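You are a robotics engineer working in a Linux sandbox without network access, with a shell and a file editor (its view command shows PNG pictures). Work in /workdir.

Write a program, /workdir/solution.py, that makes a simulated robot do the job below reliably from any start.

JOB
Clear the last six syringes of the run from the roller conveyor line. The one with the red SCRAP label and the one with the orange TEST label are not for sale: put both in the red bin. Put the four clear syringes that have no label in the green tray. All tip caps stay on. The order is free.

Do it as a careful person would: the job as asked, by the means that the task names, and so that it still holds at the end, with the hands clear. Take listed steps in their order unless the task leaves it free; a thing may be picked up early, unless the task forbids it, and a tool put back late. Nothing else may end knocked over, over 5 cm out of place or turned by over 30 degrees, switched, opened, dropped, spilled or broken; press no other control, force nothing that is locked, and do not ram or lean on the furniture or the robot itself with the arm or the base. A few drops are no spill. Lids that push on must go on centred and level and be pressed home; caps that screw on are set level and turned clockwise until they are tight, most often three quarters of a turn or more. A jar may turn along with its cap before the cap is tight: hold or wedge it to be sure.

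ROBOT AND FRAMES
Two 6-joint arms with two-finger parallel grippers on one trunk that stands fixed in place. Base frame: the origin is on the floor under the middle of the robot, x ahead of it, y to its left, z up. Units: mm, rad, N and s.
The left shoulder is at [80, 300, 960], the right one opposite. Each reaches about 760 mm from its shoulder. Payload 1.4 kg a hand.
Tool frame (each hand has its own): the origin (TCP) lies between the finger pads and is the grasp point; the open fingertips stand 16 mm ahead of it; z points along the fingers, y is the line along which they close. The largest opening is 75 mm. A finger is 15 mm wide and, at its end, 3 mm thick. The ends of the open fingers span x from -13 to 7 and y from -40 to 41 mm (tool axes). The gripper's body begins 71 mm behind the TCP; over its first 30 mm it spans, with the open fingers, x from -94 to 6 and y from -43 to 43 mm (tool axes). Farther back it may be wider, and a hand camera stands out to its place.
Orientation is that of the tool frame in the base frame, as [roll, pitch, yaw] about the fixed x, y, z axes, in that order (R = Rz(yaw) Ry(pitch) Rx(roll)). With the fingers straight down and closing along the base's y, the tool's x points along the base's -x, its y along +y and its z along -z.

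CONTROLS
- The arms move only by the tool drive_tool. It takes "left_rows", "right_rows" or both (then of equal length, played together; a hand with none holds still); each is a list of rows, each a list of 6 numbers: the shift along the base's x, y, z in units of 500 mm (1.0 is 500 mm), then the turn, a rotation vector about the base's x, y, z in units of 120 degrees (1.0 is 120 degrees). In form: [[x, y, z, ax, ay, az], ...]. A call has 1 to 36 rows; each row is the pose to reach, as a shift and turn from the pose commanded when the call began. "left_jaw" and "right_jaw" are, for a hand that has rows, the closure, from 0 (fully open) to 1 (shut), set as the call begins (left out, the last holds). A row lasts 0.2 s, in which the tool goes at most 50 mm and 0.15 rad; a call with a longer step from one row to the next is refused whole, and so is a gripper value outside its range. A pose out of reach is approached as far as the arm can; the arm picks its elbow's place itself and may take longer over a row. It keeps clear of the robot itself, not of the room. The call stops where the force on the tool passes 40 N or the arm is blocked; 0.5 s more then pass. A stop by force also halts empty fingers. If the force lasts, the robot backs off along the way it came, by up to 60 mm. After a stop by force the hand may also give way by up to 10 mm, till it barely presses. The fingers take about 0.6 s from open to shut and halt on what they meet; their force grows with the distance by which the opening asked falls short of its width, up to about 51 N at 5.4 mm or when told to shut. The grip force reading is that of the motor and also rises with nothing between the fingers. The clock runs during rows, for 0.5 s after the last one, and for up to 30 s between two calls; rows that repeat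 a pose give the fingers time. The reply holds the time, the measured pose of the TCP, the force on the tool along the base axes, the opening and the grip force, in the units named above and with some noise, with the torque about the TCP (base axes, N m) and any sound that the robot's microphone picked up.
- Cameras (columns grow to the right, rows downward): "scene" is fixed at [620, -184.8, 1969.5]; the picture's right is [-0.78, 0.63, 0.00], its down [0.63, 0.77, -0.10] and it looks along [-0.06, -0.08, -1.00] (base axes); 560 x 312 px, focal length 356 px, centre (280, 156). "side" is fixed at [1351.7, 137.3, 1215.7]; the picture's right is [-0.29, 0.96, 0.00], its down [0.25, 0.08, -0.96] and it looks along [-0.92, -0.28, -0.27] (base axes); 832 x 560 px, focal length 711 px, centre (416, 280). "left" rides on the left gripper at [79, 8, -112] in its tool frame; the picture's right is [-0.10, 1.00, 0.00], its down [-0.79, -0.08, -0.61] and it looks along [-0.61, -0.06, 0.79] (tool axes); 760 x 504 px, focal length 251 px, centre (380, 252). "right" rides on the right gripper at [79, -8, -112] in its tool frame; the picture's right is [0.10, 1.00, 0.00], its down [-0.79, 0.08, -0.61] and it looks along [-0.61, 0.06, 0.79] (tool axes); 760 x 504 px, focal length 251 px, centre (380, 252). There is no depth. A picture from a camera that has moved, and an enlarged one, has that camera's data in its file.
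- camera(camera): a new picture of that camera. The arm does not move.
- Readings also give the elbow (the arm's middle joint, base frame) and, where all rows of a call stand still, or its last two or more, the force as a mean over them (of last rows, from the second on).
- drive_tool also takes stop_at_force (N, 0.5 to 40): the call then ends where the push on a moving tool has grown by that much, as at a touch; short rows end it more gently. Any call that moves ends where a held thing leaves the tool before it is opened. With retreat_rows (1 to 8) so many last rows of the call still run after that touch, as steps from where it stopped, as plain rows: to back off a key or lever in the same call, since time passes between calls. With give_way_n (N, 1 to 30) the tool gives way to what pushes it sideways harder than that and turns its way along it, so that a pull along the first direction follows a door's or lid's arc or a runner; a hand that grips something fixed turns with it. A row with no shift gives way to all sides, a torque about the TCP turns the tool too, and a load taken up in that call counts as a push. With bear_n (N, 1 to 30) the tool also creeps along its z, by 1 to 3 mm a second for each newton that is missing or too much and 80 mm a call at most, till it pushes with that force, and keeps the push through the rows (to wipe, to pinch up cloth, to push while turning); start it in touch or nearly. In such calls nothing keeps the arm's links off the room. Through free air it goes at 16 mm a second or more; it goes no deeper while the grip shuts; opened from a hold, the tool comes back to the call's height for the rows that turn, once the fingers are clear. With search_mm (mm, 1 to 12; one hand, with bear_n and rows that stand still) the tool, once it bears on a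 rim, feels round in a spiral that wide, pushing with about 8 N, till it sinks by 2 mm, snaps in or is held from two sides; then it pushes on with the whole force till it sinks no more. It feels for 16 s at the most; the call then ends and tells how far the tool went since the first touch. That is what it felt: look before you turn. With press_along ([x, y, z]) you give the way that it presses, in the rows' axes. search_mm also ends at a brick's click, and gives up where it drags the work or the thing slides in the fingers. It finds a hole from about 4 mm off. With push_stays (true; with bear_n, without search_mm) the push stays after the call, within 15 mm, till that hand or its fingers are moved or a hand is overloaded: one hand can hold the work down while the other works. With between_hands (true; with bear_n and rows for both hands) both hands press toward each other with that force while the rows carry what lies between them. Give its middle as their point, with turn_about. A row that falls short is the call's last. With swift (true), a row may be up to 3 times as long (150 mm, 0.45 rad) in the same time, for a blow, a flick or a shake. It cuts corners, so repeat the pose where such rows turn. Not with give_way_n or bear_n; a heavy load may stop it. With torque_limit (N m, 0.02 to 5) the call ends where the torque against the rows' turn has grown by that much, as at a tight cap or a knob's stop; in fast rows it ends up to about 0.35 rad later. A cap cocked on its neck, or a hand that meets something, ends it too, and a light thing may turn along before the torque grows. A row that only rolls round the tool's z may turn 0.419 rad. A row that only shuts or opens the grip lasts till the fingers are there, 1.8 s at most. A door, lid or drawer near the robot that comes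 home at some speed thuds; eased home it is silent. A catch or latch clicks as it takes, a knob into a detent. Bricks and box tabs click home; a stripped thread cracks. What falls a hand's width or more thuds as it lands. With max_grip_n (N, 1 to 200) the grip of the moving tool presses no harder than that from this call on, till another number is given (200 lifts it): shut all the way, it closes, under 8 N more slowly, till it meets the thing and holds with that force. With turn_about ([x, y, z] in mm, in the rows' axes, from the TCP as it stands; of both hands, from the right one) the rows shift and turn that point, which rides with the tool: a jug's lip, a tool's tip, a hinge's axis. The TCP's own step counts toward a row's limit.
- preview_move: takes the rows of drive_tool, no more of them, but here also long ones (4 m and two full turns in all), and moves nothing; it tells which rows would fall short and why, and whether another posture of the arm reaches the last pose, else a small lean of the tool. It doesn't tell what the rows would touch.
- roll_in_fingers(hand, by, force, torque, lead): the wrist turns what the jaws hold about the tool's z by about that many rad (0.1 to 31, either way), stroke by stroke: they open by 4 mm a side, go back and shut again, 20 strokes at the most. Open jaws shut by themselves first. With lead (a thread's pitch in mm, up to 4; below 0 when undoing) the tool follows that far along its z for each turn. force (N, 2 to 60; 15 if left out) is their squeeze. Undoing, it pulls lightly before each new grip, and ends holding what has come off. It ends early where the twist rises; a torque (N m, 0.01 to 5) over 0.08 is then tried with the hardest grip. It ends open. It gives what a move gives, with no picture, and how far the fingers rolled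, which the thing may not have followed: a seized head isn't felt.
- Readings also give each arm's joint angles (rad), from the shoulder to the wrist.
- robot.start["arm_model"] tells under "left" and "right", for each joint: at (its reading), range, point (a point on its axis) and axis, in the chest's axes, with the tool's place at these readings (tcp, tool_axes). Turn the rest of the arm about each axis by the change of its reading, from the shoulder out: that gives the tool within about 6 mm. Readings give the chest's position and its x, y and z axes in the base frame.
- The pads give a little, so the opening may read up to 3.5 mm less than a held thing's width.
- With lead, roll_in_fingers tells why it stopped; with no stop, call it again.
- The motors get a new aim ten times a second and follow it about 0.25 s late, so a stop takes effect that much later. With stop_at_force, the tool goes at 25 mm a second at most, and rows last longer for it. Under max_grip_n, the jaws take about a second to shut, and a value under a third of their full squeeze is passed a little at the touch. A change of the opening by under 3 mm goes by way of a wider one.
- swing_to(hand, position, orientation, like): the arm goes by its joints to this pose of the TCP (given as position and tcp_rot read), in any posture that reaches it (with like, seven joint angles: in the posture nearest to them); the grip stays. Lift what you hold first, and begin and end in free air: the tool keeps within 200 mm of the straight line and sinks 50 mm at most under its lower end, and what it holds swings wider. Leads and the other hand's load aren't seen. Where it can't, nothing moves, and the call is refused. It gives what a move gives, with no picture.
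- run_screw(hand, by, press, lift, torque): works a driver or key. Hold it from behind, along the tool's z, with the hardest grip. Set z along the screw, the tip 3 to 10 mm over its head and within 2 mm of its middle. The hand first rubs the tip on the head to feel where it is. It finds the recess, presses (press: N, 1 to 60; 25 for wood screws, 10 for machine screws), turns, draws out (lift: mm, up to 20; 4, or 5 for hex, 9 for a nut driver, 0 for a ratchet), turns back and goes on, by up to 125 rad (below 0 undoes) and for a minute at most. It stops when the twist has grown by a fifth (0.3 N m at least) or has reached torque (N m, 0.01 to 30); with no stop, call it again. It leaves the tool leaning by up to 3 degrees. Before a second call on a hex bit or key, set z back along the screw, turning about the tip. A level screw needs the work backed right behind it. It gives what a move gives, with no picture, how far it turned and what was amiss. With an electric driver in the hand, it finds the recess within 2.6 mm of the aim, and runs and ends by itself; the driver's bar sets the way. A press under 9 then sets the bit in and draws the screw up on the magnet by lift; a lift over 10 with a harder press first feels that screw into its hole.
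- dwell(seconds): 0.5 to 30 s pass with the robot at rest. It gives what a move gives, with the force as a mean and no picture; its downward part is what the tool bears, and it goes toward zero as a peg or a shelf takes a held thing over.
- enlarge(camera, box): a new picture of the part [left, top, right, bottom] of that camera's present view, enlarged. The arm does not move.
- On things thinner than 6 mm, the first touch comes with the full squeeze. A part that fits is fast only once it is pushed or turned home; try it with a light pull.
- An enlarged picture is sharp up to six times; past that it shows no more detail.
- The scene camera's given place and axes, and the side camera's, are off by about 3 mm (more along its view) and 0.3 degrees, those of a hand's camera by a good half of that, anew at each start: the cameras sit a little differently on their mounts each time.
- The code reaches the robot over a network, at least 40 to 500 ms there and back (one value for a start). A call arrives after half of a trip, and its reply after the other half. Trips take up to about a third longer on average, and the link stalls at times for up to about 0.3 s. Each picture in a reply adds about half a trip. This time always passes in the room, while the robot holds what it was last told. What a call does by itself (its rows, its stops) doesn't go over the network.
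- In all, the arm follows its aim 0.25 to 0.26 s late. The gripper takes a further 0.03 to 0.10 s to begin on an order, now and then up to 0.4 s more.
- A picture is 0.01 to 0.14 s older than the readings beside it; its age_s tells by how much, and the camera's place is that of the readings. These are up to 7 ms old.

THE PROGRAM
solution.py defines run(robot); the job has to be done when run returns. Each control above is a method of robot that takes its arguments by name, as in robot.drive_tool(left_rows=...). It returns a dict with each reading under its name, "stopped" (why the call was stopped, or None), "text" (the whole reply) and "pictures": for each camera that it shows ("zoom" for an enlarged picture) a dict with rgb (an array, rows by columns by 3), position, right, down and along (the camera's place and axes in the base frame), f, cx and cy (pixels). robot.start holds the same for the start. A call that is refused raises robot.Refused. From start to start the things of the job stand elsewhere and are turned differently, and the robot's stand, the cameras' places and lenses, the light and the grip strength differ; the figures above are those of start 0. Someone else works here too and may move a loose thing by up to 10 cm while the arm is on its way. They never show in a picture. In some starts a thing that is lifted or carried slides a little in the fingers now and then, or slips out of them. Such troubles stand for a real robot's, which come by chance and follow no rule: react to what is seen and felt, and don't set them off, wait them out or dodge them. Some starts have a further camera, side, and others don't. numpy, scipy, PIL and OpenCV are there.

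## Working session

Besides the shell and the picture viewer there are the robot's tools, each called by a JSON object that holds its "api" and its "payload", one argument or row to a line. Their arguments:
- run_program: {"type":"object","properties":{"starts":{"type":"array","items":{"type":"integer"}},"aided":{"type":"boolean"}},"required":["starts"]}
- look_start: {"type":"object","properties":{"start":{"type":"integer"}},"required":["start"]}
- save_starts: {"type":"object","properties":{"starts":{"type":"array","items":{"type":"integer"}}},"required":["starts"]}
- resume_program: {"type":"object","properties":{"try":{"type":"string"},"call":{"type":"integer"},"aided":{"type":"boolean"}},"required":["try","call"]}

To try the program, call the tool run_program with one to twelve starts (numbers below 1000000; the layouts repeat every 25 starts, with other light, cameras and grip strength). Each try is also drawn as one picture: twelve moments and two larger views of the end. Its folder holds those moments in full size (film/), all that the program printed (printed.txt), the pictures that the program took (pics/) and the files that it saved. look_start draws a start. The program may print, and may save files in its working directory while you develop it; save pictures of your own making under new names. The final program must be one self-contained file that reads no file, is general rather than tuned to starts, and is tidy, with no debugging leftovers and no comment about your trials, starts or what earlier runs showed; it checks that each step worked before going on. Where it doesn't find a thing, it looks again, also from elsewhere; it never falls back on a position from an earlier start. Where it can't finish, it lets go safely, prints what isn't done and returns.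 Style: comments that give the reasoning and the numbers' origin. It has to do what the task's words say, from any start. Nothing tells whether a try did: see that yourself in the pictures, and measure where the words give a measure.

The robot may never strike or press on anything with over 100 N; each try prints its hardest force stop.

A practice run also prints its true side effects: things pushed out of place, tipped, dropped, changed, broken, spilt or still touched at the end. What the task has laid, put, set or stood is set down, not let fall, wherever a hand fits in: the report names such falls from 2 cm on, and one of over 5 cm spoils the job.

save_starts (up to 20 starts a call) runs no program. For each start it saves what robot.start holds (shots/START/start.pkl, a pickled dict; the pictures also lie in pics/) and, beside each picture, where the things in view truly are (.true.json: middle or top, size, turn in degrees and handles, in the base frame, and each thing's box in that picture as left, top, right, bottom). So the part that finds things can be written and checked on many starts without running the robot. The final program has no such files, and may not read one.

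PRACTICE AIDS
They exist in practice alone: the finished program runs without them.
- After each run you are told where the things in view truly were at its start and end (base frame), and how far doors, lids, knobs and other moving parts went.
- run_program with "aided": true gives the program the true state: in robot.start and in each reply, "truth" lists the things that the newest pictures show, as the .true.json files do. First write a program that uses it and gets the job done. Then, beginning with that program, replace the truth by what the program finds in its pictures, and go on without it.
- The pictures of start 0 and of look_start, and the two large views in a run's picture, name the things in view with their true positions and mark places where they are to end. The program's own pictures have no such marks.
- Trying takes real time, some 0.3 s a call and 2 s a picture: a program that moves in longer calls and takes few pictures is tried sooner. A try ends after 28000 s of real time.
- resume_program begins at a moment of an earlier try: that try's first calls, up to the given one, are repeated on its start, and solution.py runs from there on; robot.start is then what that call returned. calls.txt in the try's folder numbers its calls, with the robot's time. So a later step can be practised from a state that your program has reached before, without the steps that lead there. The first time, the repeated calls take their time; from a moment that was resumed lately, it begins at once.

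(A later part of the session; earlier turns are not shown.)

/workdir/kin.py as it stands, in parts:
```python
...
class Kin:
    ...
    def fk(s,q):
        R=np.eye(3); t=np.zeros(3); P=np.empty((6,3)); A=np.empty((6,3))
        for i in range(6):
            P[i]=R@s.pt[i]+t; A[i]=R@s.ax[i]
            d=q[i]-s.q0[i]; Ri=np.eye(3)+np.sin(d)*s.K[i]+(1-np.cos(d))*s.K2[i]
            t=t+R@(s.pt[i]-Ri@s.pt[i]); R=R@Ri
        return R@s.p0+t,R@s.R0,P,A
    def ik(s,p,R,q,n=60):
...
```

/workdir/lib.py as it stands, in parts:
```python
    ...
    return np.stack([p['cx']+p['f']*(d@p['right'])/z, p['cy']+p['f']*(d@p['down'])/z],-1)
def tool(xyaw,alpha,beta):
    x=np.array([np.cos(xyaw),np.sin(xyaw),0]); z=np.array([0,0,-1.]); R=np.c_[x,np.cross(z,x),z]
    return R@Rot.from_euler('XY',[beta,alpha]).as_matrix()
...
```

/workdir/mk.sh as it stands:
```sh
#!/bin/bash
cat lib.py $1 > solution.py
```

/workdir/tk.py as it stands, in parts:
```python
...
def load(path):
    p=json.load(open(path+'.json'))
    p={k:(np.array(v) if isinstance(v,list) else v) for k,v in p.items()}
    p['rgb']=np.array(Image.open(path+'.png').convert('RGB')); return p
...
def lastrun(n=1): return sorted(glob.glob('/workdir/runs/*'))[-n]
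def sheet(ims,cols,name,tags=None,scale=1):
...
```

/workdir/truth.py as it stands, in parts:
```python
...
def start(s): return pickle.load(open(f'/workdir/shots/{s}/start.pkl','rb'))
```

View /workdir/view/a.png

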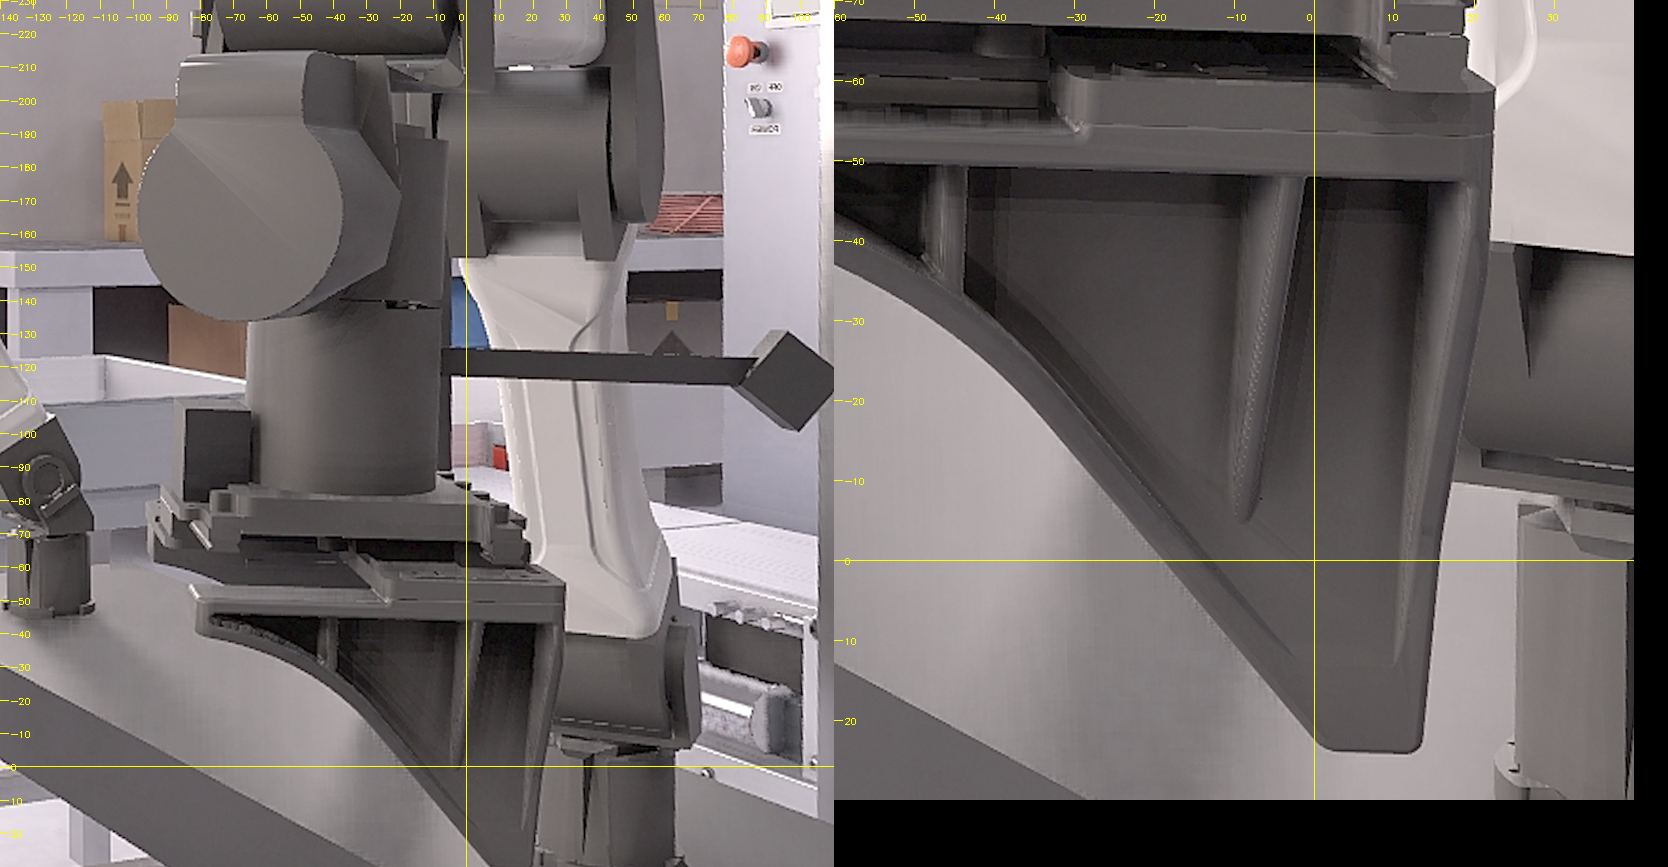

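```bash
cd /workdir; python3 - <<'E'
s=open('kin.py').read()
s=s[:s.index('def tool')]
s+='''
import pickle, cv2
def proj(p,X):
    d=np.asarray(X,float)-p['position']; z=d@p['along']
    return np.stack([p['cx']+p['f']*(d@p['right'])/z, p['cy']+p['f']*(d@p['down'])/z],-1)
def tool(xyaw,alpha,beta):
    x=np.array([np.cos(xyaw),np.sin(xyaw),0]); z=np.array([0,0,-1.]); R=np.c_[x,np.cross(z,x),z]
    return R@Rot.from_euler('XY',[beta,alpha]).as_matrix()
def toold(a,b,c): return tool(*np.radians([a,b,c]))
def rv(R): return Rot.from_matrix(R).as_rotvec()
LOG=[]
class Arm:
    def __init__(s,robot):
        s.r=robot; s.K=Kin(robot.start); s.take(robot.start); s.sum=np.zeros(3)
        s.sum=s.p.copy()
    def take(s,r):
        s.last=r; s.p=np.array(r['right_position']); s.R=Rot.from_euler('xyz',r['right_tcp_rot']).as_matrix(); s.q=np.array(r['right_joint angles'])[s.K.k]
    def play(s,poses,tgt,hold=1,**kw):
        rows=[list(map(float,np.r_[(p-s.p)/500,rv(R@s.R.T)/np.radians(120)])) for p,R in poses]
        s.sum=s.sum+poses[-1][0]-s.p
        r=s.r.drive_tool(right_rows=rows+rows[-1:]*hold,**kw); s.take(r)
        print('t %.1f'%r['time'],'go',tgt[0].round(1),'err',(s.p-tgt[0]).round(1),np.degrees(rv(s.R@tgt[1].T)).round(1),'cmd-p',(s.sum-s.p).round(1),'F',r['right_ft_force'],r.get('right_mean force'),'w',r['right_width'],r['right_finger_force'],r['stopped'])
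        return r
    def go(s,p,R=None,step=20,**kw):
        p=np.array(p,float); R=s.R if R is None else R
        d=p-s.p; w=rv(R@s.R.T)
        n=int(max(1,np.ceil(np.linalg.norm(d)/step),np.ceil(np.linalg.norm(w)/0.12)))
        return s.play([(s.p+d*(i+1)/n,Rot.from_rotvec(w*(i+1)/n).as_matrix()@s.R) for i in range(n)],(p,R),**kw)
    def jgo(s,p,R,**kw):
        p=np.array(p,float); q,e=s.K.ik(p,R,s.q,200); print('ik',q.round(2),round(e,1))
        for n in range(1,35):
            P=[s.K.fk(s.q+(q-s.q)*i/n)[:2] for i in range(n+1)]
            if all(np.linalg.norm(a[0]-b[0])<35 and np.linalg.norm(rv(a[1]@b[1].T))<0.12 for a,b in zip(P,P[1:])): break
        return s.play(P[1:],(p,R),**kw)
    def jaw(s,v,n=4,**kw):
        r=s.r.drive_tool(right_rows=[[0]*6]*n,right_jaw=v,**kw); s.take(r)
        print('jaw',v,s.p,'F',r['right_ft_force'],r.get('right_mean force'),'w',r['right_width'],r['right_finger_force'],r['stopped']); return r
    def shot(s,cam,tag,X=None,half=None):
        if X is None: r=s.r.camera(camera=cam); z=r['pictures'][cam]
        else:
            p=s.r.start['pictures'][cam] if cam!='right' else s.campic(); c=proj(p,X); H,W=p['rgb'].shape[:2]
            h=half*p['f']/((np.array(X)-p['position'])@p['along'])
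            r=s.r.enlarge(camera=cam,box=[int(max(0,c[0]-h*W/H)),int(max(0,c[1]-h)),int(min(W,c[0]+h*W/H)),int(min(H,c[1]+h))]); z=r['pictures']['zoom']
        LOG.append(dict(tag=tag,cam=cam,pic=z,p=s.p,R=s.R,q=s.q,w=s.last['right_width'],truth=r.get('truth')))
        return r
    def campic(s):
        st=s.r.start; p=dict(st['pictures']['right']); R0=Rot.from_euler('xyz',st['right_tcp_rot']).as_matrix(); D=s.R@R0.T
        p['position']=s.p+D@(p['position']-st['right_position'])
        for k in('right','down','along'): p[k]=D@p[k]
        return p
def dump(): pickle.dump(LOG,open('log.pkl','wb'))
def syr(r,near):
    T=[t for t in r['truth'] if t['name'].endswith('syringe')]
    t=min(T,key=lambda t:np.linalg.norm(np.array(t['centre'])-near)); return t['centre'],t['yaw'],t['tilt']
'''
open('lib.py','w').write(s)
E
cat > e2.py <<'E'
def run(robot):
    a=Arm(robot)
    S=np.array([394,-567,890.])
    for al in (-30,):
        R=toold(90,al,0); tip=R@[6 if al<0 else 0,0,16]
        G=S+[0,10,0]-tip
        a.jgo(G+[0,0,60],R,right_jaw=0.45)
        for i in range(4): a.go(G+[0,0,60],R)
        a.shot('right','h60')
        a.go(G+[0,0,25],R)
        for i in range(3): a.go(G+[0,0,25],R)
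        a.shot('right','h25'); a.shot('side','h25',S,50); a.shot('scene','h25')
        a.go(G+[0,0,10],R)
        for i in range(2): a.go(G+[0,0,10],R)
        a.shot('right','h10'); a.shot('side','h10',S,50)
    a.go(G+[0,0,80],R)
    for al in (0,-15,-45):
        R=toold(90,al,0); tip=R@[6 if al<0 else 0,0,16]
        G=np.array([331,-557,890.])-tip
        a.jgo(G+[0,0,50],R); a.go(G+[0,0,50],R); a.shot('right',f'a{al}')
    R=toold(185,-35,0)
    a.jgo([606-20,-355,985],R); a.shot('right','tray')
    a.go([606-20,-355,935],R); a.shot('right','tray2')
    a.go([606-20,-355,1000],R)
    R=toold(240,-30,-15)
    a.jgo([590,-160,1000],R); a.shot('right','bin'); a.shot('scene','bin')
    dump()
E
./mk.sh e2.py
```

```text
(no output)
```

{"api": "run_program", "payload": {
  "starts": [14],
  "aided": true
}}

```text
start 14: the program ran to its end; ended at 36 s after 36 calls; force stops 0; side effects: none; picture: runs/005_start14/film.png
truly, at the start (base frame, mm): syringe middle [521.0, -568.0, 890.0], turned 0.0 degrees; syringe tray middle [606.0, -355.0, 870.0], turned -85.0 degrees; syringe middle [394.0, -567.0, 890.0], turned 0.0 degrees; syringe middle [331.0, -566.0, 890.0], turned 0.0 degrees; syringe middle [267.0, -567.0, 890.0], turned 0.0 degrees; test syringe middle [458.0, -563.0, 890.0], turned 180.0 degrees; reject bin middle [605.0, -140.0, 897.0], turned -179.0 degrees; scrap syringe middle [204.0, -563.0, 890.0], turned 180.0 degrees; syringe plunger middle [204.0, -584.0, 890.0], slid to -0.0 (shut 0.0, open 66.0); tip cap middle [203.0, -497.0, 890.0], turned 180.0 degrees; tip cap middle [267.0, -501.0, 891.0], turned 0.0 degrees; syringe plunger middle [267.0, -588.0, 890.0], slid to 0.0 (shut 0.0, open 66.0); tip cap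 middle [331.0, -500.0, 891.0], turned 0.0 degrees; syringe plunger middle [331.0, -587.0, 890.0], slid to 0.0 (shut 0.0, open 66.0); roller chain middle [346.0, -560.0, 879.0], slid to -0.0 (shut -4.0, open 36.0); tip cap middle [394.0, -501.0, 891.0], turned 0.0 degrees
truly, at the end (base frame, mm): syringe middle [521.0, -568.0, 890.0], turned 0.0 degrees; syringe tray middle [606.0, -355.0, 870.0], turned -85.0 degrees; syringe middle [394.0, -567.0, 890.0], turned 0.0 degrees; syringe middle [331.0, -566.0, 890.0], turned 0.0 degrees; syringe middle [267.0, -567.0, 890.0], turned 0.0 degrees; test syringe middle [458.0, -563.0, 890.0], turned 180.0 degrees; reject bin middle [605.0, -140.0, 897.0], turned -179.0 degrees; scrap syringe middle [204.0, -563.0, 890.0], turned 180.0 degrees; sponge middle [730.0, -20.0, 876.0]; batch card middle [780.0, -295.0, 860.0], turned 94.0 degrees; tip cap middle [521.0, -502.0, 891.0], turned 0.0 degrees; tip cap middle [458.0, -497.0, 890.0], turned -180.0 degrees; conveyor emergency stop middle [920.0, -242.0, 951.0], slid to 0.0 (shut 0.0, open 8.0); tip cap middle [394.0, -501.0, 891.0], turned 0.0 degrees; speed dial middle [933.0, -310.0, 933.0], turned to 50.0 degrees (shut 0.0, open 100.0); tip cap middle [331.0, -500.0, 891.0], turned 0.0 degrees
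truly, parts that move: syringe plunger slides from 0 (shut) to 66 (open) mm: -0 at the start, -0 to -0 on the way, -0 at the end; roller chain slides from -4 (shut) to 36 (open) mm: -0 at the start, -0 to -0 on the way, -0 at the end; conveyor emergency stop slides from 0 (shut) to 8 (open) mm: 0 at the start, 0 to 0 on the way, 0 at the end; speed dial turns from 0 (shut) to 100 (open) degrees: 50 at the start, 50 to 50 on the way, 50 at the end
None w 41.0 0.1 None
t 10.1 go [ 394.  -554.2  931.9] err [-0.1 -0.3 -1. ] [-0.2  0.1 -0. ] cmd-p [ 0.6  2.1 -6. ] F [0.2, 0.0, 1.6] None w 41.0 0.0 None
t 11.1 go [ 394.  -554.2  931.9] err [ 0.5  0.3 -1.4] [ 0.3 -0.2 -0. ] cmd-p [ 0.1  1.8 -4.6] F [-1.1, 1.1, -0.5] None w 41.0 0.1 None
t 12.1 go [ 394.  -554.2  931.9] err [ 0.6  0.5 -1.3] [ 0.1 -0.1  0.1] cmd-p [-0.5  1.3 -3.4] F [-0.4, -0.2, 0.5] None w 41.0 0.1 None
t 13.6 go [ 394.  -554.2  916.9] err [0.4 0.5 2.6] [-0.  -0.2  0. ] cmd-p [-0.9  0.8 -6. ] F [0.0, -0.5, 1.6] None w 41.0 0.1 None
t 14.5 go [ 394.  -554.2  916.9] err [-0.3  0.5 -1.1] [ 0.3  0.2 -0. ] cmd-p [-0.6  0.3 -5. ] F [-2.6, 1.2, -0.2] None w 41.0 0.0 None
t 15.5 go [ 394.  -554.2  916.9] err [-0.1  0.4 -1. ] [0.2 0.1 0.1] cmd-p [-0.5 -0.1 -4. ] F [-1.8, 1.6, 0.0] None w 41.0 0.0 None
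t 17.4 go [ 394.  -554.2  986.9] err [ -0.4  -0.3 -11.4] [ 0.5  1.1 -0.1] cmd-p [-0.1  0.3  7.3] F [0.3, 0.1, -1.3] None w 41.0 0.1 None
ik [-0.84  0.53  1.25  1.36  1.57  0.73] 0.0
t 19.2 go [ 331. -557.  956.] err [-0.2  0.4  9.4] [-1.4 -0.6 -0.5] cmd-p [ 0.1 -0.1 -2.1] F [-2.8, 4.7, -2.5] None w 41.0 0.0 None
t 20.2 go [ 331. -557.  956.] err [-0.7  0.8  0.3] [0.4 0.1 0.1] cmd-p [ 0.8 -0.9 -2.4] F [-3.4, 5.1, -1.6] None w 41.0 0.0 None
ik [-0.76  0.34  1.5   1.12  1.76  0.79] 0.0
t 21.7 go [ 331.  -558.7  957. ] err [ 0.6 -1.9 -4. ] [1.  0.3 0.5] cmd-p [0.2 1.  1.7] F [2.0, -2.2, 0.9] None w 41.0 0.0 None
t 22.7 go [ 331.  -558.7  957. ] err [ 0.2  0.3 -1. ] [ 0.1 -0.1  0. ] cmd-p [-0.   0.8  2.7] F [2.7, -2.9, 2.4] None w 41.0 0.0 None
ik [-0.54  0.06  1.96  0.64  2.22  0.87] 0.0
t 24.7 go [ 331.  -549.9  955.6] err [0.5 0.4 0.7] [-0.2 -0.1  0.2] cmd-p [-0.5  0.3  1.9] F [3.1, -2.7, 1.2] None w 41.0 0.1 None
t 25.7 go [ 331.  -549.9  955.6] err [-1.   0.5  0.2] [-0.3  0.1 -0.2] cmd-p [ 0.5 -0.2  1.7] F [0.0, -0.3, 0.1] None w 41.0 0.1 None
ik [-0.13  0.65  1.01  0.88  1.45 -0.18] 0.0
t 29.6 go [ 586. -355.  985.] err [-0.5 -2.5  5.3] [-0.  -0.5 -1. ] cmd-p [ 1.   2.3 -3.6] F [-8.4, 0.3, -4.1] None w 41.0 0.1 None
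t 31.2 go [ 586. -355.  935.] err [ 1.9 -0.1  3.2] [ 0.  -0.4 -0. ] cmd-p [-0.9  2.4 -6.8] F [1.4, -0.5, 1.6] None w 41.0 0.1 None
t 32.9 go [ 586. -355. 1000.] err [-1.4  1.  -3.4] [0.2 0.3 0.2] cmd-p [ 0.5  1.4 -3.4] F [-7.2, 0.1, -3.3] None w 41.0 0.1 None
ik [ 0.14  1.12  0.15  1.54  1.01 -0.77] 52.5
t 35.5 go [ 590. -160. 1000.] err [-24.2  -4.7 -22. ] [ 1.3 -9.9 -0.6] cmd-p [ 0.5  3.  -5.8] F [-3.1, -1.0, -0.2] None w 41.0 0.2 None
```

```bash
cd /workdir; head -12 runs/005_start14/printed.txt; python3 -c "
from tk import *
L=pickle.load(open(lastrun()+'/log.pkl','rb'))
L=[l for l in L if l['cam']=='right' or l['tag']=='h10']
sheet([l['pic']['rgb'][:504,:760] for l in L if l['tag'] not in ('a-15',)],3,'a',[l['tag'] for l in L if l['tag'] not in ('a-15',)],0.8)"
```

```text
ik [-0.56  0.39  1.42  1.03  2.01  0.95] 0.0
t 3.8 go [ 394.  -554.2  966.9] err [-3.2  1.8  0.8] [0.4 0.4 0.3] cmd-p [ 3.2 -1.8 -0.8] F [-3.8, 1.5, -0.9] None w 41.0 0.0 None
t 4.8 go [ 394.  -554.2  966.9] err [-0.2  0.1  0.6] [ 0.3 -0.   0. ] cmd-p [ 3.4 -1.9 -1.5] F [-4.5, 1.2, -1.3] None w 41.0 0.1 None
t 5.8 go [ 394.  -554.2  966.9] err [ 2.5 -2.3  0.1] [-0.4 -0.8 -0.2] cmd-p [ 0.9  0.4 -1.6] F [-0.8, -0.2, 0.2] None w 41.0 0.0 None
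t 6.8 go [ 394.  -554.2  966.9] err [ 1.1 -1.  -0.1] [-0.4 -0.2 -0.3] cmd-p [-0.2  1.4 -1.6] F [0.7, -1.8, 0.4] None w 41.0 0.0 None
t 7.8 go [ 394.  -554.2  966.9] err [-1.1  0.2  0.1] [0.  0.4 0.1] cmd-p [ 0.9  1.2 -1.7] F [-0.9, -0.2, 1.3] None w 41.0 0.1 None
t 9.1 go [ 394.  -554.2  931.9] err [ 0.4 -0.6  5.2] [-0.3 -0.1 -0.1] cmd-p [ 0.5  1.8 -7. ] F [1.6, -1.2, 2.3] None w 41.0 0.1 None
t 10.1 go [ 394.  -554.2  931.9] err [-0.1 -0.3 -1. ] [-0.2  0.1 -0. ] cmd-p [ 0.6  2.1 -6. ] F [0.2, 0.0, 1.6] None w 41.0 0.0 None
t 11.1 go [ 394.  -554.2  931.9] err [ 0.5  0.3 -1.4] [ 0.3 -0.2 -0. ] cmd-p [ 0.1  1.8 -4.6] F [-1.1, 1.1, -0.5] None w 41.0 0.1 None
t 12.1 go [ 394.  -554.2  931.9] err [ 0.6  0.5 -1.3] [ 0.1 -0.1  0.1] cmd-p [-0.5  1.3 -3.4] F [-0.4, -0.2, 0.5] None w 41.0 0.1 None
t 13.6 go [ 394.  -554.2  916.9] err [0.4 0.5 2.6] [-0.  -0.2  0. ] cmd-p [-0.9  0.8 -6. ] F [0.0, -0.5, 1.6] None w 41.0 0.1 None
t 14.5 go [ 394.  -554.2  916.9] err [-0.3  0.5 -1.1] [ 0.3  0.2 -0. ] cmd-p [-0.6  0.3 -5. ] F [-2.6, 1.2, -0.2] None w 41.0 0.0 None
```

View /workdir/view/a.png

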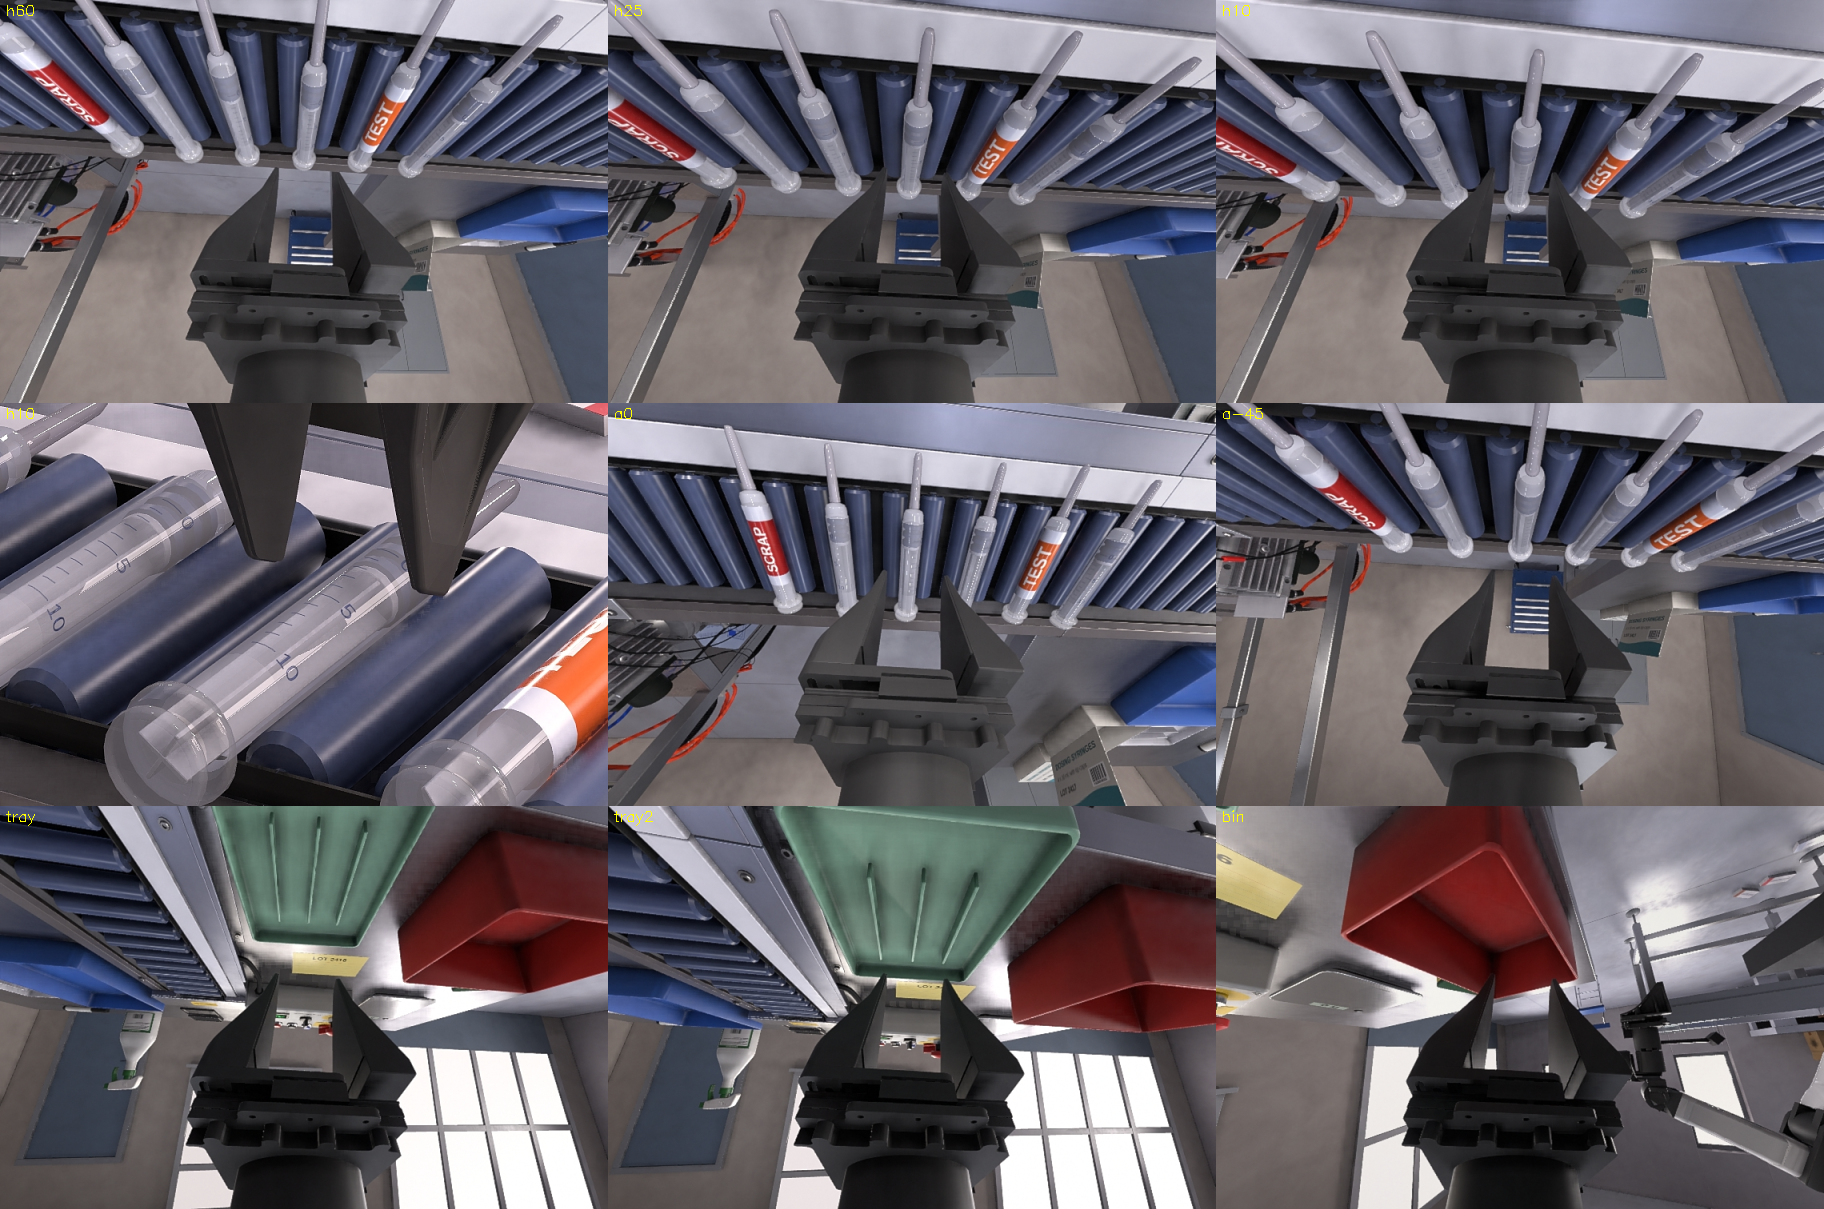

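```bash
cd /workdir; cat > e3.py <<'E'
def run(robot):
    a=Arm(robot)
    for S,al,be,F,ax in (([394,-567,890.],-30,0,20,10),([331,-566,890.],0,0,20,10),([267,-567,890.],-40,0,50,25),([458,-563,890.],-30,-20,20,10)):
        S=np.array(S); print('----',al,be,F)
        R=toold(90,al,be); tip=R@[6 if al<0 else 0,0,16]
        G=S+[0,ax,0]-tip
        a.jgo(G+[0,0,50],R,right_jaw=0.55,max_grip_n=F)
        a.go(G+[0,0,15],R); a.go(G+[0,0,15],R)
        for i in range(7):
            a.go(np.r_[G[:2],a.p[2]-3],R,hold=2)
        a.shot('right',f'down{al}'); a.shot('side',f'down{al}',S,45)
        a.jaw(1,7)
        a.shot('side',f'shut{al}',S,45)
        a.go(a.p+[0,0,45],R,step=8); r=a.shot('side',f'up{al}',S+[0,0,25],45); print(syr(r,S)); a.shot('right',f'up{al}')
        a.go(G+[0,0,3],R,step=8); a.jaw(0.6); a.go(G+[0,0,60],R)
    dump()
E
./mk.sh e3.py
```

```text
(no output)
```

{"api": "run_program", "payload": {
  "starts": [14],
  "aided": true
}}

```text
start 14: the program ran to its end; ended at 96 s after 80 calls; force stops 0; side effects: none; picture: runs/006_start14/film.png
truly, at the start (base frame, mm): syringe middle [521.0, -568.0, 890.0], turned 0.0 degrees; syringe tray middle [606.0, -355.0, 870.0], turned -85.0 degrees; syringe middle [394.0, -567.0, 890.0], turned 0.0 degrees; syringe middle [331.0, -566.0, 890.0], turned 0.0 degrees; syringe middle [267.0, -567.0, 890.0], turned 0.0 degrees; test syringe middle [458.0, -563.0, 890.0], turned 180.0 degrees; reject bin middle [605.0, -140.0, 897.0], turned -179.0 degrees; scrap syringe middle [204.0, -563.0, 890.0], turned 180.0 degrees; syringe plunger middle [204.0, -584.0, 890.0], slid to -0.0 (shut 0.0, open 66.0); tip cap middle [203.0, -497.0, 890.0], turned 180.0 degrees; tip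 cap middle [267.0, -501.0, 891.0], turned 0.0 degrees; syringe plunger middle [267.0, -588.0, 890.0], slid to 0.0 (shut 0.0, open 66.0); tip cap middle [331.0, -500.0, 891.0], turned 0.0 degrees; syringe plunger middle [331.0, -587.0, 890.0], slid to 0.0 (shut 0.0, open 66.0); roller chain middle [346.0, -560.0, 879.0], slid to -0.0 (shut -4.0, open 36.0); tip cap middle [394.0, -501.0, 891.0], turned 0.0 degrees
truly, at the end (base frame, mm): syringe middle [521.0, -568.0, 890.0], turned 0.0 degrees; syringe tray middle [606.0, -355.0, 870.0], turned -85.0 degrees; syringe middle [394.0, -565.0, 890.0], turned 0.0 degrees; syringe middle [331.0, -567.0, 890.0], turned 0.0 degrees; syringe middle [267.0, -567.0, 890.0], turned 0.0 degrees; test syringe middle [458.0, -563.0, 890.0], turned 0.0 degrees; reject bin middle [605.0, -140.0, 897.0], turned -179.0 degrees; scrap syringe middle [204.0, -563.0, 890.0], turned -180.0 degrees; syringe plunger middle [458.0, -584.0, 890.0], slid to 0.0 (shut 0.0, open 66.0); tip cap middle [458.0, -497.0, 890.0], turned 0.0 degrees; syringe plunger middle [394.0, -586.0, 890.0], slid to 0.0 (shut 0.0, open 66.0); tip cap middle [394.0, -499.0, 890.0], turned 0.0 degrees; syringe plunger middle [521.0, -589.0, 890.0], slid to 0.0 (shut 0.0, open 66.0); tip cap middle [521.0, -502.0, 890.0], turned 0.0 degrees; roller chain middle [346.0, -560.0, 879.0], slid to -0.0 (shut -4.0, open 36.0); syringe plunger middle [331.0, -588.0, 890.0], slid to 0.0 (shut 0.0, open 66.0)
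truly, parts that move: syringe plunger slides from 0 (shut) to 66 (open) mm: -0 at the start, -0 to -0 on the way, 0 at the end; roller chain slides from -4 (shut) to 36 (open) mm: -0 at the start, -0 to -0 on the way, -0 at the end
561.0, 917.0], -1.0, 88)
t 68.9 go [ 267.  -536.3  909.1] err [ 2.  -1.6  8.1] [-0.  -1.1 -0.1] cmd-p [ 0.3 -0.4 -3.1] F [1.2, 1.6, 2.8] None w 16.7 54.3 None
jaw 0.6 [ 269.2 -538.2  916.2] F [1.5, 0.6, 2.4] [1.57, -0.12, 1.58] w 29.7 0.1 None
t 71.9 go [ 267.  -536.3  966.1] err [-1.1  0.8 -6.6] [ 0.6  0.4 -0. ] cmd-p [ 1.2 -0.9  4.6] F [1.1, -0.8, -0.1] None w 29.7 0.1 None
---- -30 -20 20
ik [-0.55  0.32  1.63  0.63  1.85  1.04] 0.0
t 73.9 go [ 452.2 -550.2  955.8] err [-4.3 -1.1  5.2] [-0.7  0.7 -0.4] cmd-p [ 5.5  0.2 -0.6] F [-4.8, 2.2, -1.0] None w 33.5 0.0 None
t 75.3 go [ 452.2 -550.2  920.8] err [ 5.1 -1.2  5.2] [-0.1 -1.1  0.2] cmd-p [ 0.5  1.4 -5.8] F [0.1, -0.1, 2.1] None w 33.5 0.2 None
t 76.3 go [ 452.2 -550.2  920.8] err [ 0.1  1.5 -2.2] [ 0.4 -0.2 -0. ] cmd-p [ 0.4 -0.1 -3.5] F [0.6, -0.8, 1.2] None w 33.5 0.1 None
t 77.5 go [ 452.2 -550.2  915.6] err [ 1.2 -0.   1.9] [-0.1 -0.3 -0. ] cmd-p [-0.8 -0.1 -5.4] F [0.4, -0.2, 2.0] [0.82, -0.54, 2.1] w 33.5 0.2 None
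t 78.7 go [ 452.2 -550.2  914.5] err [-0.1 -0.2  0.1] [-0.1 -0.2 -0. ] cmd-p [-0.6  0.1 -5.5] F [-0.1, 1.1, 2.3] [0.43, -0.15, 2.09] w 33.5 0.1 None
t 79.9 go [ 452.2 -550.2  911.6] err [ 0.2 -0.   0.9] [-0.1 -0.2 -0. ] cmd-p [-0.8  0.1 -6.4] F [1.1, 0.2, 1.7] [0.77, -0.58, 2.35] w 33.5 0.0 None
t 81.0 go [ 452.2 -550.2  909.5] err [ 0.1 -0.5  2.4] [-0.  -0.1 -0.2] cmd-p [-0.9  0.6 -8.8] F [-3.1, 0.8, 3.0] [-2.1, 1.31, 2.81] w 33.5 0.1 None
t 82.2 go [ 452.2 -550.2  908.9] err [ 0.4 -0.2  2.9] [-0.  -0.2 -0. ] cmd-p [ -1.2   0.8 -11.7] F [-0.4, -0.1, 3.9] [-0.72, 0.0, 4.66] w 33.5 0.2 None
t 83.4 go [ 452.2 -550.2  908.8] err [0.5 0.1 2.9] [-0.1 -0.1 -0.1] cmd-p [ -1.7   0.7 -14.6] F [-3.8, 2.1, 5.0] [-3.4, 1.86, 4.63] w 33.5 0.0 None
t 84.6 go [ 452.2 -550.2  908.7] err [ 0.3 -0.3  2.8] [-0.2  0.   0.2] cmd-p [ -2.    1.1 -17.4] F [-1.7, 1.3, 7.3] [-2.09, 1.59, 7.57] w 33.5 0.1 None
jaw 1 [ 453.1 -552.2  906.4] F [-6.4, 3.7, 2.6] [-2.56, 1.32, 3.58] w 17.2 16.4 None
t 90.3 go [ 453.1 -552.2  951.4] err [ -5.    4.7 -21.6] [1.2 2.3 0.2] cmd-p [ 2.4 -1.9  9.3] F [-3.0, 1.9, -4.1] None w 17.2 16.7 None
([453.0, -559.0, 914.0], 174.0, 86)
t 92.1 go [ 452.2 -550.2  908.8] err [1.8 0.1 6.5] [-0.1 -0.6  0.1] cmd-p [ 0.7 -2.   2.8] F [4.8, -3.8, -0.4] None w 17.2 16.8 None
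jaw 0.6 [ 453.8 -550.6  915.1] F [0.4, 0.5, -0.3] [-0.2, -0.13, -0.04] w 30.0 0.2 None
t 95.5 go [ 452.2 -550.2  965.8] err [-1.  -0.8 -5.7] [ 0.2  0.2 -0.4] cmd-p [ 1.9 -0.7  8.7] F [-4.0, 2.7, -3.9] None w 30.0 0.1 None
```

```bash
cd /workdir; cut -c1-190 $(ls -d runs/* | tail -1)/printed.txt | sed 's/  */ /g'; python3 -c "
from tk import *
L=pickle.load(open(lastrun()+'/log.pkl','rb'))
L=[l for l in L if l['cam']=='side']
sheet([l['pic']['rgb'] for l in L],3,'a',[l['tag'] for l in L],0.6)"
```

```text
---- -30 0 20
ik [-0.56 0.39 1.46 0.99 2.01 0.95] 0.0
t 4.4 go [ 394. -554.2 956.9] err [-0.7 -0.7 1.3] [-0. -0.2 0. ] cmd-p [ 0.7 0.7 -1.3] F [-4.2, 1.5, -0.6] None w 33.6 0.0 None
t 5.6 go [ 394. -554.2 921.9] err [ 1. -0.8 5.2] [-0.3 -0.6 0.1] cmd-p [-0.3 1.5 -6.6] F [-0.3, -1.3, 2.2] None w 33.6 0.1 None
t 6.6 go [ 394. -554.2 921.9] err [-0.3 0.1 -3.2] [0.2 0.5 0.1] cmd-p [-0. 1.4 -3.4] F [-1.9, 0.0, -0.5] None w 33.6 0.0 None
t 7.8 go [ 394. -554.2 915.7] err [-0.2 0.1 0.5] [ 0.1 0.1 -0.3] cmd-p [ 0.2 1.3 -3.9] F [-0.4, -1.7, 1.3] [1.32, -1.24, 1.87] w 33.6 0.0 None
t 9.0 go [ 394. -554.2 913.2] err [0.3 0.1 0.1] [ 0.1 0. -0.1] cmd-p [-0.1 1.2 -4. ] F [1.3, -0.8, 1.2] [1.32, -1.48, 2.33] w 33.6 0.1 None
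t 10.2 go [ 394. -554.2 910.3] err [ 0.1 -0. 0.5] [ 0. -0.1 -0.1] cmd-p [-0.2 1.2 -4.5] F [-0.6, -0.2, 1.3] [0.98, -0.42, 1.76] w 33.6 0.2 None
t 11.4 go [ 394. -554.2 907.8] err [0.4 0.1 1.6] [-0.1 -0.2 -0.1] cmd-p [-0.6 1.1 -6.1] F [-0.2, 0.1, 0.7] [-0.4, -0.34, 1.81] w 33.6 0.1 None
t 12.6 go [ 394. -554.2 906.4] err [0.2 0.1 1.5] [-0.1 -0.2 -0.1] cmd-p [-0.8 1. -7.6] F [1.8, -0.3, 3.8] [1.52, -0.65, 4.26] w 33.6 0.2 None
t 13.8 go [ 394. -554.2 904.9] err [0.2 0.1 2.9] [-0.1 -0.2 -0.1] cmd-p [ -1. 0.9 -10.5] F [1.2, -0.9, 6.5] [2.12, -0.99, 6.0] w 33.6 0.2 None
t 15.0 go [ 394. -554.2 904.8] err [ 0. -0.2 2.8] [-0.1 -0.1 0.2] cmd-p [ -1. 1.1 -13.3] F [1.4, -0.3, 6.2] [1.13, 0.3, 6.45] w 33.6 0.0 None
jaw 1 [ 392.4 -556.2 906.6] F [-1.0, 1.3, 5.2] [-0.74, 0.62, 4.83] w 17.1 16.3 None
t 20.6 go [ 392.4 -556.2 951.6] err [ -1.3 2.7 -17.9] [0.6 1.6 0.3] cmd-p [1.9 0.2 5.6] F [-1.0, 0.2, -1.5] None w 17.1 15.8 None
([392.0, -565.0, 916.0], 1.0, 89)
t 22.6 go [ 394. -554.2 909.9] err [ 2. -0.1 5.2] [ 0.2 -0.6 -0. ] cmd-p [-0.1 0.3 0.3] F [6.6, -2.9, 1.4] None w 17.1 15.9 None
jaw 0.6 [ 396.2 -553.8 914.6] F [-0.1, 0.9, 0.8] [-0.29, 0.35, 0.04] w 29.8 0.2 None
t 26.4 go [ 394. -554.2 966.9] err [ 0.1 0.5 -7. ] [ 0.7 0.2 -0.1] cmd-p [-0.4 -0.7 7.8] F [1.3, 0.5, -1.7] None w 29.8 0.0 None
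---- 0 0 20
ik [-0.84 0.52 1.26 1.36 1.57 0.73] 0.0
t 28.2 go [ 331. -556. 956.] err [-0.7 -0.3 10.3] [-1.2 -0.6 -0.6] cmd-p [ 0.3 -0.4 -2.5] F [-2.9, 5.3, -1.0] None w 34.0 0.1 None
t 29.6 go [ 331. -556. 921.] err [ 0.7 -1.6 3.3] [-0.4 -0.2 0.1] cmd-p [-0.4 1.2 -5.8] F [-1.1, 2.1, 1.6] None w 34.0 0.0 None
t 30.6 go [ 331. -556. 921.] err [-0.1 -0.1 -0.8] [0.3 0.1 0. ] cmd-p [-0.3 1.3 -5. ] F [-0.6, 0.1, 1.6] None w 34.0 0.1 None
t 31.8 go [ 331. -556. 917.2] err [-0.8 0.1 -1. ] [0.3 0.1 0. ] cmd-p [ 0.5 1.2 -4. ] F [0.3, 0.2, 0.8] [0.21, 0.15, 1.43] w 34.0 0.1 None
t 33.0 go [ 331. -556. 913.2] err [ 0.7 0. -0.6] [ 0. -0.1 0.1] cmd-p [-0.2 1.2 -3.4] F [1.2, -1.5, 1.0] [0.7, -1.35, 1.3] w 34.0 0.0 None
t 34.1 go [ 331. -556. 909.6] err [ 0.2 0.1 -0.1] [ 0. -0.1 0.1] cmd-p [-0.4 1.1 -3.3] F [0.4, -1.1, 0.3] [0.97, -1.16, 1.49] w 34.0 0.0 None
t 35.3 go [ 331. -556. 906.5] err [-0.6 0.7 -0.4] [ 0.1 -0.1 0.1] cmd-p [ 0.2 0.4 -2.9] F [0.9, -0.4, 1.0] [1.27, -1.32, 1.58] w 34.0 0.1 None
t 36.5 go [ 331. -556. 903.1] err [-0.2 0.4 2.8] [-0.1 -0. -0.2] cmd-p [ 0.4 0. -5.7] F [0.5, -0.6, 2.8] [0.39, -1.08, 3.59] w 34.0 0.1 None
t 37.7 go [ 331. -556. 902.9] err [-0.3 0.4 2.8] [-0.1 -0. -0.2] cmd-p [ 0.7 -0.4 -8.5] F [-1.3, -0.8, 3.3] [-0.94, 1.1, 3.2] w 34.0 0.1 None
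t 38.9 go [ 331. -556. 902.7] err [-0.4 0.2 2.8] [ 0. -0.1 0. ] cmd-p [ 1.1 -0.6 -11.3] F [-1.2, 1.2, 4.8] [-1.45, 1.31, 4.48] w 34.0 0.2 None
jaw 1 [ 329.3 -556.4 904.6] F [-3.0, 3.4, 2.7] [-1.53, 0.93, 3.77] w 17.1 15.9 None
t 44.6 go [ 329.3 -556.4 949.6] err [ 0.9 0.1 -12.8] [0.5 0.5 0.1] cmd-p [ 1.5 -0.1 2.4] F [-1.7, 2.5, -0.6] None w 17.1 16.7 None
([332.0, -567.0, 922.0], 2.0, 88)
t 46.5 go [ 331. -556. 909.] err [ 0.4 -1.1 3.1] [-0.1 -0.1 0.1] cmd-p [ 1.1 1. -0.7] F [0.7, -1.1, 0.7] None w 17.1 15.6 None
jaw 0.6 [ 331.6 -556.8 912.3] F [1.4, 0.8, -0.3] [-0.31, 0.33, 0.36] w 30.0 0.1 None
t 49.5 go [ 331. -556. 966.] err [ 0. 1.1 -7.4] [0.8 0.4 0.1] cmd-p [ 0.9 -0.4 6.5] F [-0.3, -0.4, -2.8] None w 30.0 0.1 None
---- -40 0 50
ik [-0.67 -0.15 2.13 0.68 2.1 0.77] 0.0
t 51.7 go [ 267. -536.3 956.1] err [ 1.1 -1.2 6.2] [-0.2 -0.6 0.2] cmd-p [-0.2 0.8 0.3] F [2.7, -3.2, 1.0] None w 34.1 0.1 None
t 53.1 go [ 267. -536.3 921.1] err [0.3 0.1 4.4] [-0.7 -0.5 0.4] cmd-p [-0.5 0.7 -4.1] F [-1.4, -0.5, 0.5] None w 34.1 0.0 None
t 54.1 go [ 267. -536.3 921.1] err [-0.4 0.3 -2. ] [-0.1 0.4 -0.1] cmd-p [-0.1 0.4 -2.1] F [-1.4, -0.6, 0.2] None w 34.1 0.1 None
t 55.3 go [ 267. -536.3 916.1] err [ 0.3 -1. 1.9] [-0.2 -0.1 -0.2] cmd-p [-0.4 1.4 -4. ] F [-0.4, 1.0, 1.2] [-0.24, 0.83, 1.59] w 34.1 0.1 None
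t 56.5 go [ 267. -536.3 915. ] err [-0.8 0.1 0.3] [-0.1 -0. -0.1] cmd-p [ 0.4 1.3 -4.3] F [1.4, 0.4, 2.2] [-0.06, -0.02, 2.19] w 34.1 0.0 None
t 57.6 go [ 267. -536.3 912.3] err [ 0.3 0. -0.5] [-0.1 0.1 -0. ] cmd-p [ 0.1 1.3 -3.8] F [0.3, -0.5, 1.6] [-0.22, 0.15, 1.89] w 34.1 0.0 None
t 58.9 go [ 267. -536.3 908.8] err [ 0.4 -0.1 0.1] [ 0. 0.1 -0.1] cmd-p [-0.3 1.4 -3.9] F [-0.2, -0.8, 2.3] [-0.32, -0.1, 2.44] w 34.1 0.0 None
t 60.0 go [ 267. -536.3 905.9] err [ 0.4 -0.1 2.2] [-0.1 0.1 -0. ] cmd-p [-0.7 1.5 -6.1] F [-0.1, 0.5, 4.1] [-0.03, 0.1, 4.95] w 34.2 0.5 None
t 61.2 go [ 267. -536.3 905.1] err [ 0.1 -0.4 2.8] [-0.1 0.1 -0. ] cmd-p [-0.8 1.8 -8.9] F [1.1, 0.7, 7.3] [0.72, 1.27, 7.74] w 34.2 0.0 None
t 62.4 go [ 267. -536.3 904.9] err [-0.3 -0.9 2.9] [-0.1 0.2 0.3] cmd-p [ -0.5 2.7 -11.8] F [2.0, 1.8, 8.3] [1.64, 1.82, 9.09] w 34.2 0.0 None
jaw 1 [ 264.8 -538. 906.7] F [-0.3, 2.0, 6.5] [-0.53, 1.53, 6.88] w 16.7 53.8 None
t 67.0 go [ 264.8 -538. 951.7] err [ -0.9 5.5 -15.7] [1.5 0.8 0.3] cmd-p [ 2.3 -2. 5. ] F [-0.4, -0.4, -3.1] None w 16.7 53.8 None
([266.0, -561.0, 917.0], -1.0, 88)
t 68.9 go [ 267. -536.3 909.1] err [ 2. -1.6 8.1] [-0. -1.1 -0.1] cmd-p [ 0.3 -0.4 -3.1] F [1.2, 1.6, 2.8] None w 16.7 54.3 None
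jaw 0.6 [ 269.2 -538.2 916.2] F [1.5, 0.6, 2.4] [1.57, -0.12, 1.58] w 29.7 0.1 None
t 71.9 go [ 267. -536.3 966.1] err [-1.1 0.8 -6.6] [ 0.6 0.4 -0. ] cmd-p [ 1.2 -0.9 4.6] F [1.1, -0.8, -0.1] None w 29.7 0.1 None
---- -30 -20 20
ik [-0.55 0.32 1.63 0.63 1.85 1.04] 0.0
t 73.9 go [ 452.2 -550.2 955.8] err [-4.3 -1.1 5.2] [-0.7 0.7 -0.4] cmd-p [ 5.5 0.2 -0.6] F [-4.8, 2.2, -1.0] None w 33.5 0.0 None
t 75.3 go [ 452.2 -550.2 920.8] err [ 5.1 -1.2 5.2] [-0.1 -1.1 0.2] cmd-p [ 0.5 1.4 -5.8] F [0.1, -0.1, 2.1] None w 33.5 0.2 None
t 76.3 go [ 452.2 -550.2 920.8] err [ 0.1 1.5 -2.2] [ 0.4 -0.2 -0. ] cmd-p [ 0.4 -0.1 -3.5] F [0.6, -0.8, 1.2] None w 33.5 0.1 None
t 77.5 go [ 452.2 -550.2 915.6] err [ 1.2 -0. 1.9] [-0.1 -0.3 -0. ] cmd-p [-0.8 -0.1 -5.4] F [0.4, -0.2, 2.0] [0.82, -0.54, 2.1] w 33.5 0.2 None
t 78.7 go [ 452.2 -550.2 914.5] err [-0.1 -0.2 0.1] [-0.1 -0.2 -0. ] cmd-p [-0.6 0.1 -5.5] F [-0.1, 1.1, 2.3] [0.43, -0.15, 2.09] w 33.5 0.1 None
t 79.9 go [ 452.2 -550.2 911.6] err [ 0.2 -0. 0.9] [-0.1 -0.2 -0. ] cmd-p [-0.8 0.1 -6.4] F [1.1, 0.2, 1.7] [0.77, -0.58, 2.35] w 33.5 0.0 None
t 81.0 go [ 452.2 -550.2 909.5] err [ 0.1 -0.5 2.4] [-0. -0.1 -0.2] cmd-p [-0.9 0.6 -8.8] F [-3.1, 0.8, 3.0] [-2.1, 1.31, 2.81] w 33.5 0.1 None
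t 82.2 go [ 452.2 -550.2 908.9] err [ 0.4 -0.2 2.9] [-0. -0.2 -0. ] cmd-p [ -1.2 0.8 -11.7] F [-0.4, -0.1, 3.9] [-0.72, 0.0, 4.66] w 33.5 0.2 None
t 83.4 go [ 452.2 -550.2 908.8] err [0.5 0.1 2.9] [-0.1 -0.1 -0.1] cmd-p [ -1.7 0.7 -14.6] F [-3.8, 2.1, 5.0] [-3.4, 1.86, 4.63] w 33.5 0.0 None
t 84.6 go [ 452.2 -550.2 908.7] err [ 0.3 -0.3 2.8] [-0.2 0. 0.2] cmd-p [ -2. 1.1 -17.4] F [-1.7, 1.3, 7.3] [-2.09, 1.59, 7.57] w 33.5 0.1 None
jaw 1 [ 453.1 -552.2 906.4] F [-6.4, 3.7, 2.6] [-2.56, 1.32, 3.58] w 17.2 16.4 None
t 90.3 go [ 453.1 -552.2 951.4] err [ -5. 4.7 -21.6] [1.2 2.3 0.2] cmd-p [ 2.4 -1.9 9.3] F [-3.0, 1.9, -4.1] None w 17.2 16.7 None
([453.0, -559.0, 914.0], 174.0, 86)
t 92.1 go [ 452.2 -550.2 908.8] err [1.8 0.1 6.5] [-0.1 -0.6 0.1] cmd-p [ 0.7 -2. 2.8] F [4.8, -3.8, -0.4] None w 17.2 16.8 None
jaw 0.6 [ 453.8 -550.6 915.1] F [0.4, 0.5, -0.3] [-0.2, -0.13, -0.04] w 30.0 0.2 None
t 95.5 go [ 452.2 -550.2 965.8] err [-1. -0.8 -5.7] [ 0.2 0.2 -0.4] cmd-p [ 1.9 -0.7 8.7] F [-4.0, 2.7, -3.9] None w 30.0 0.1 None
```

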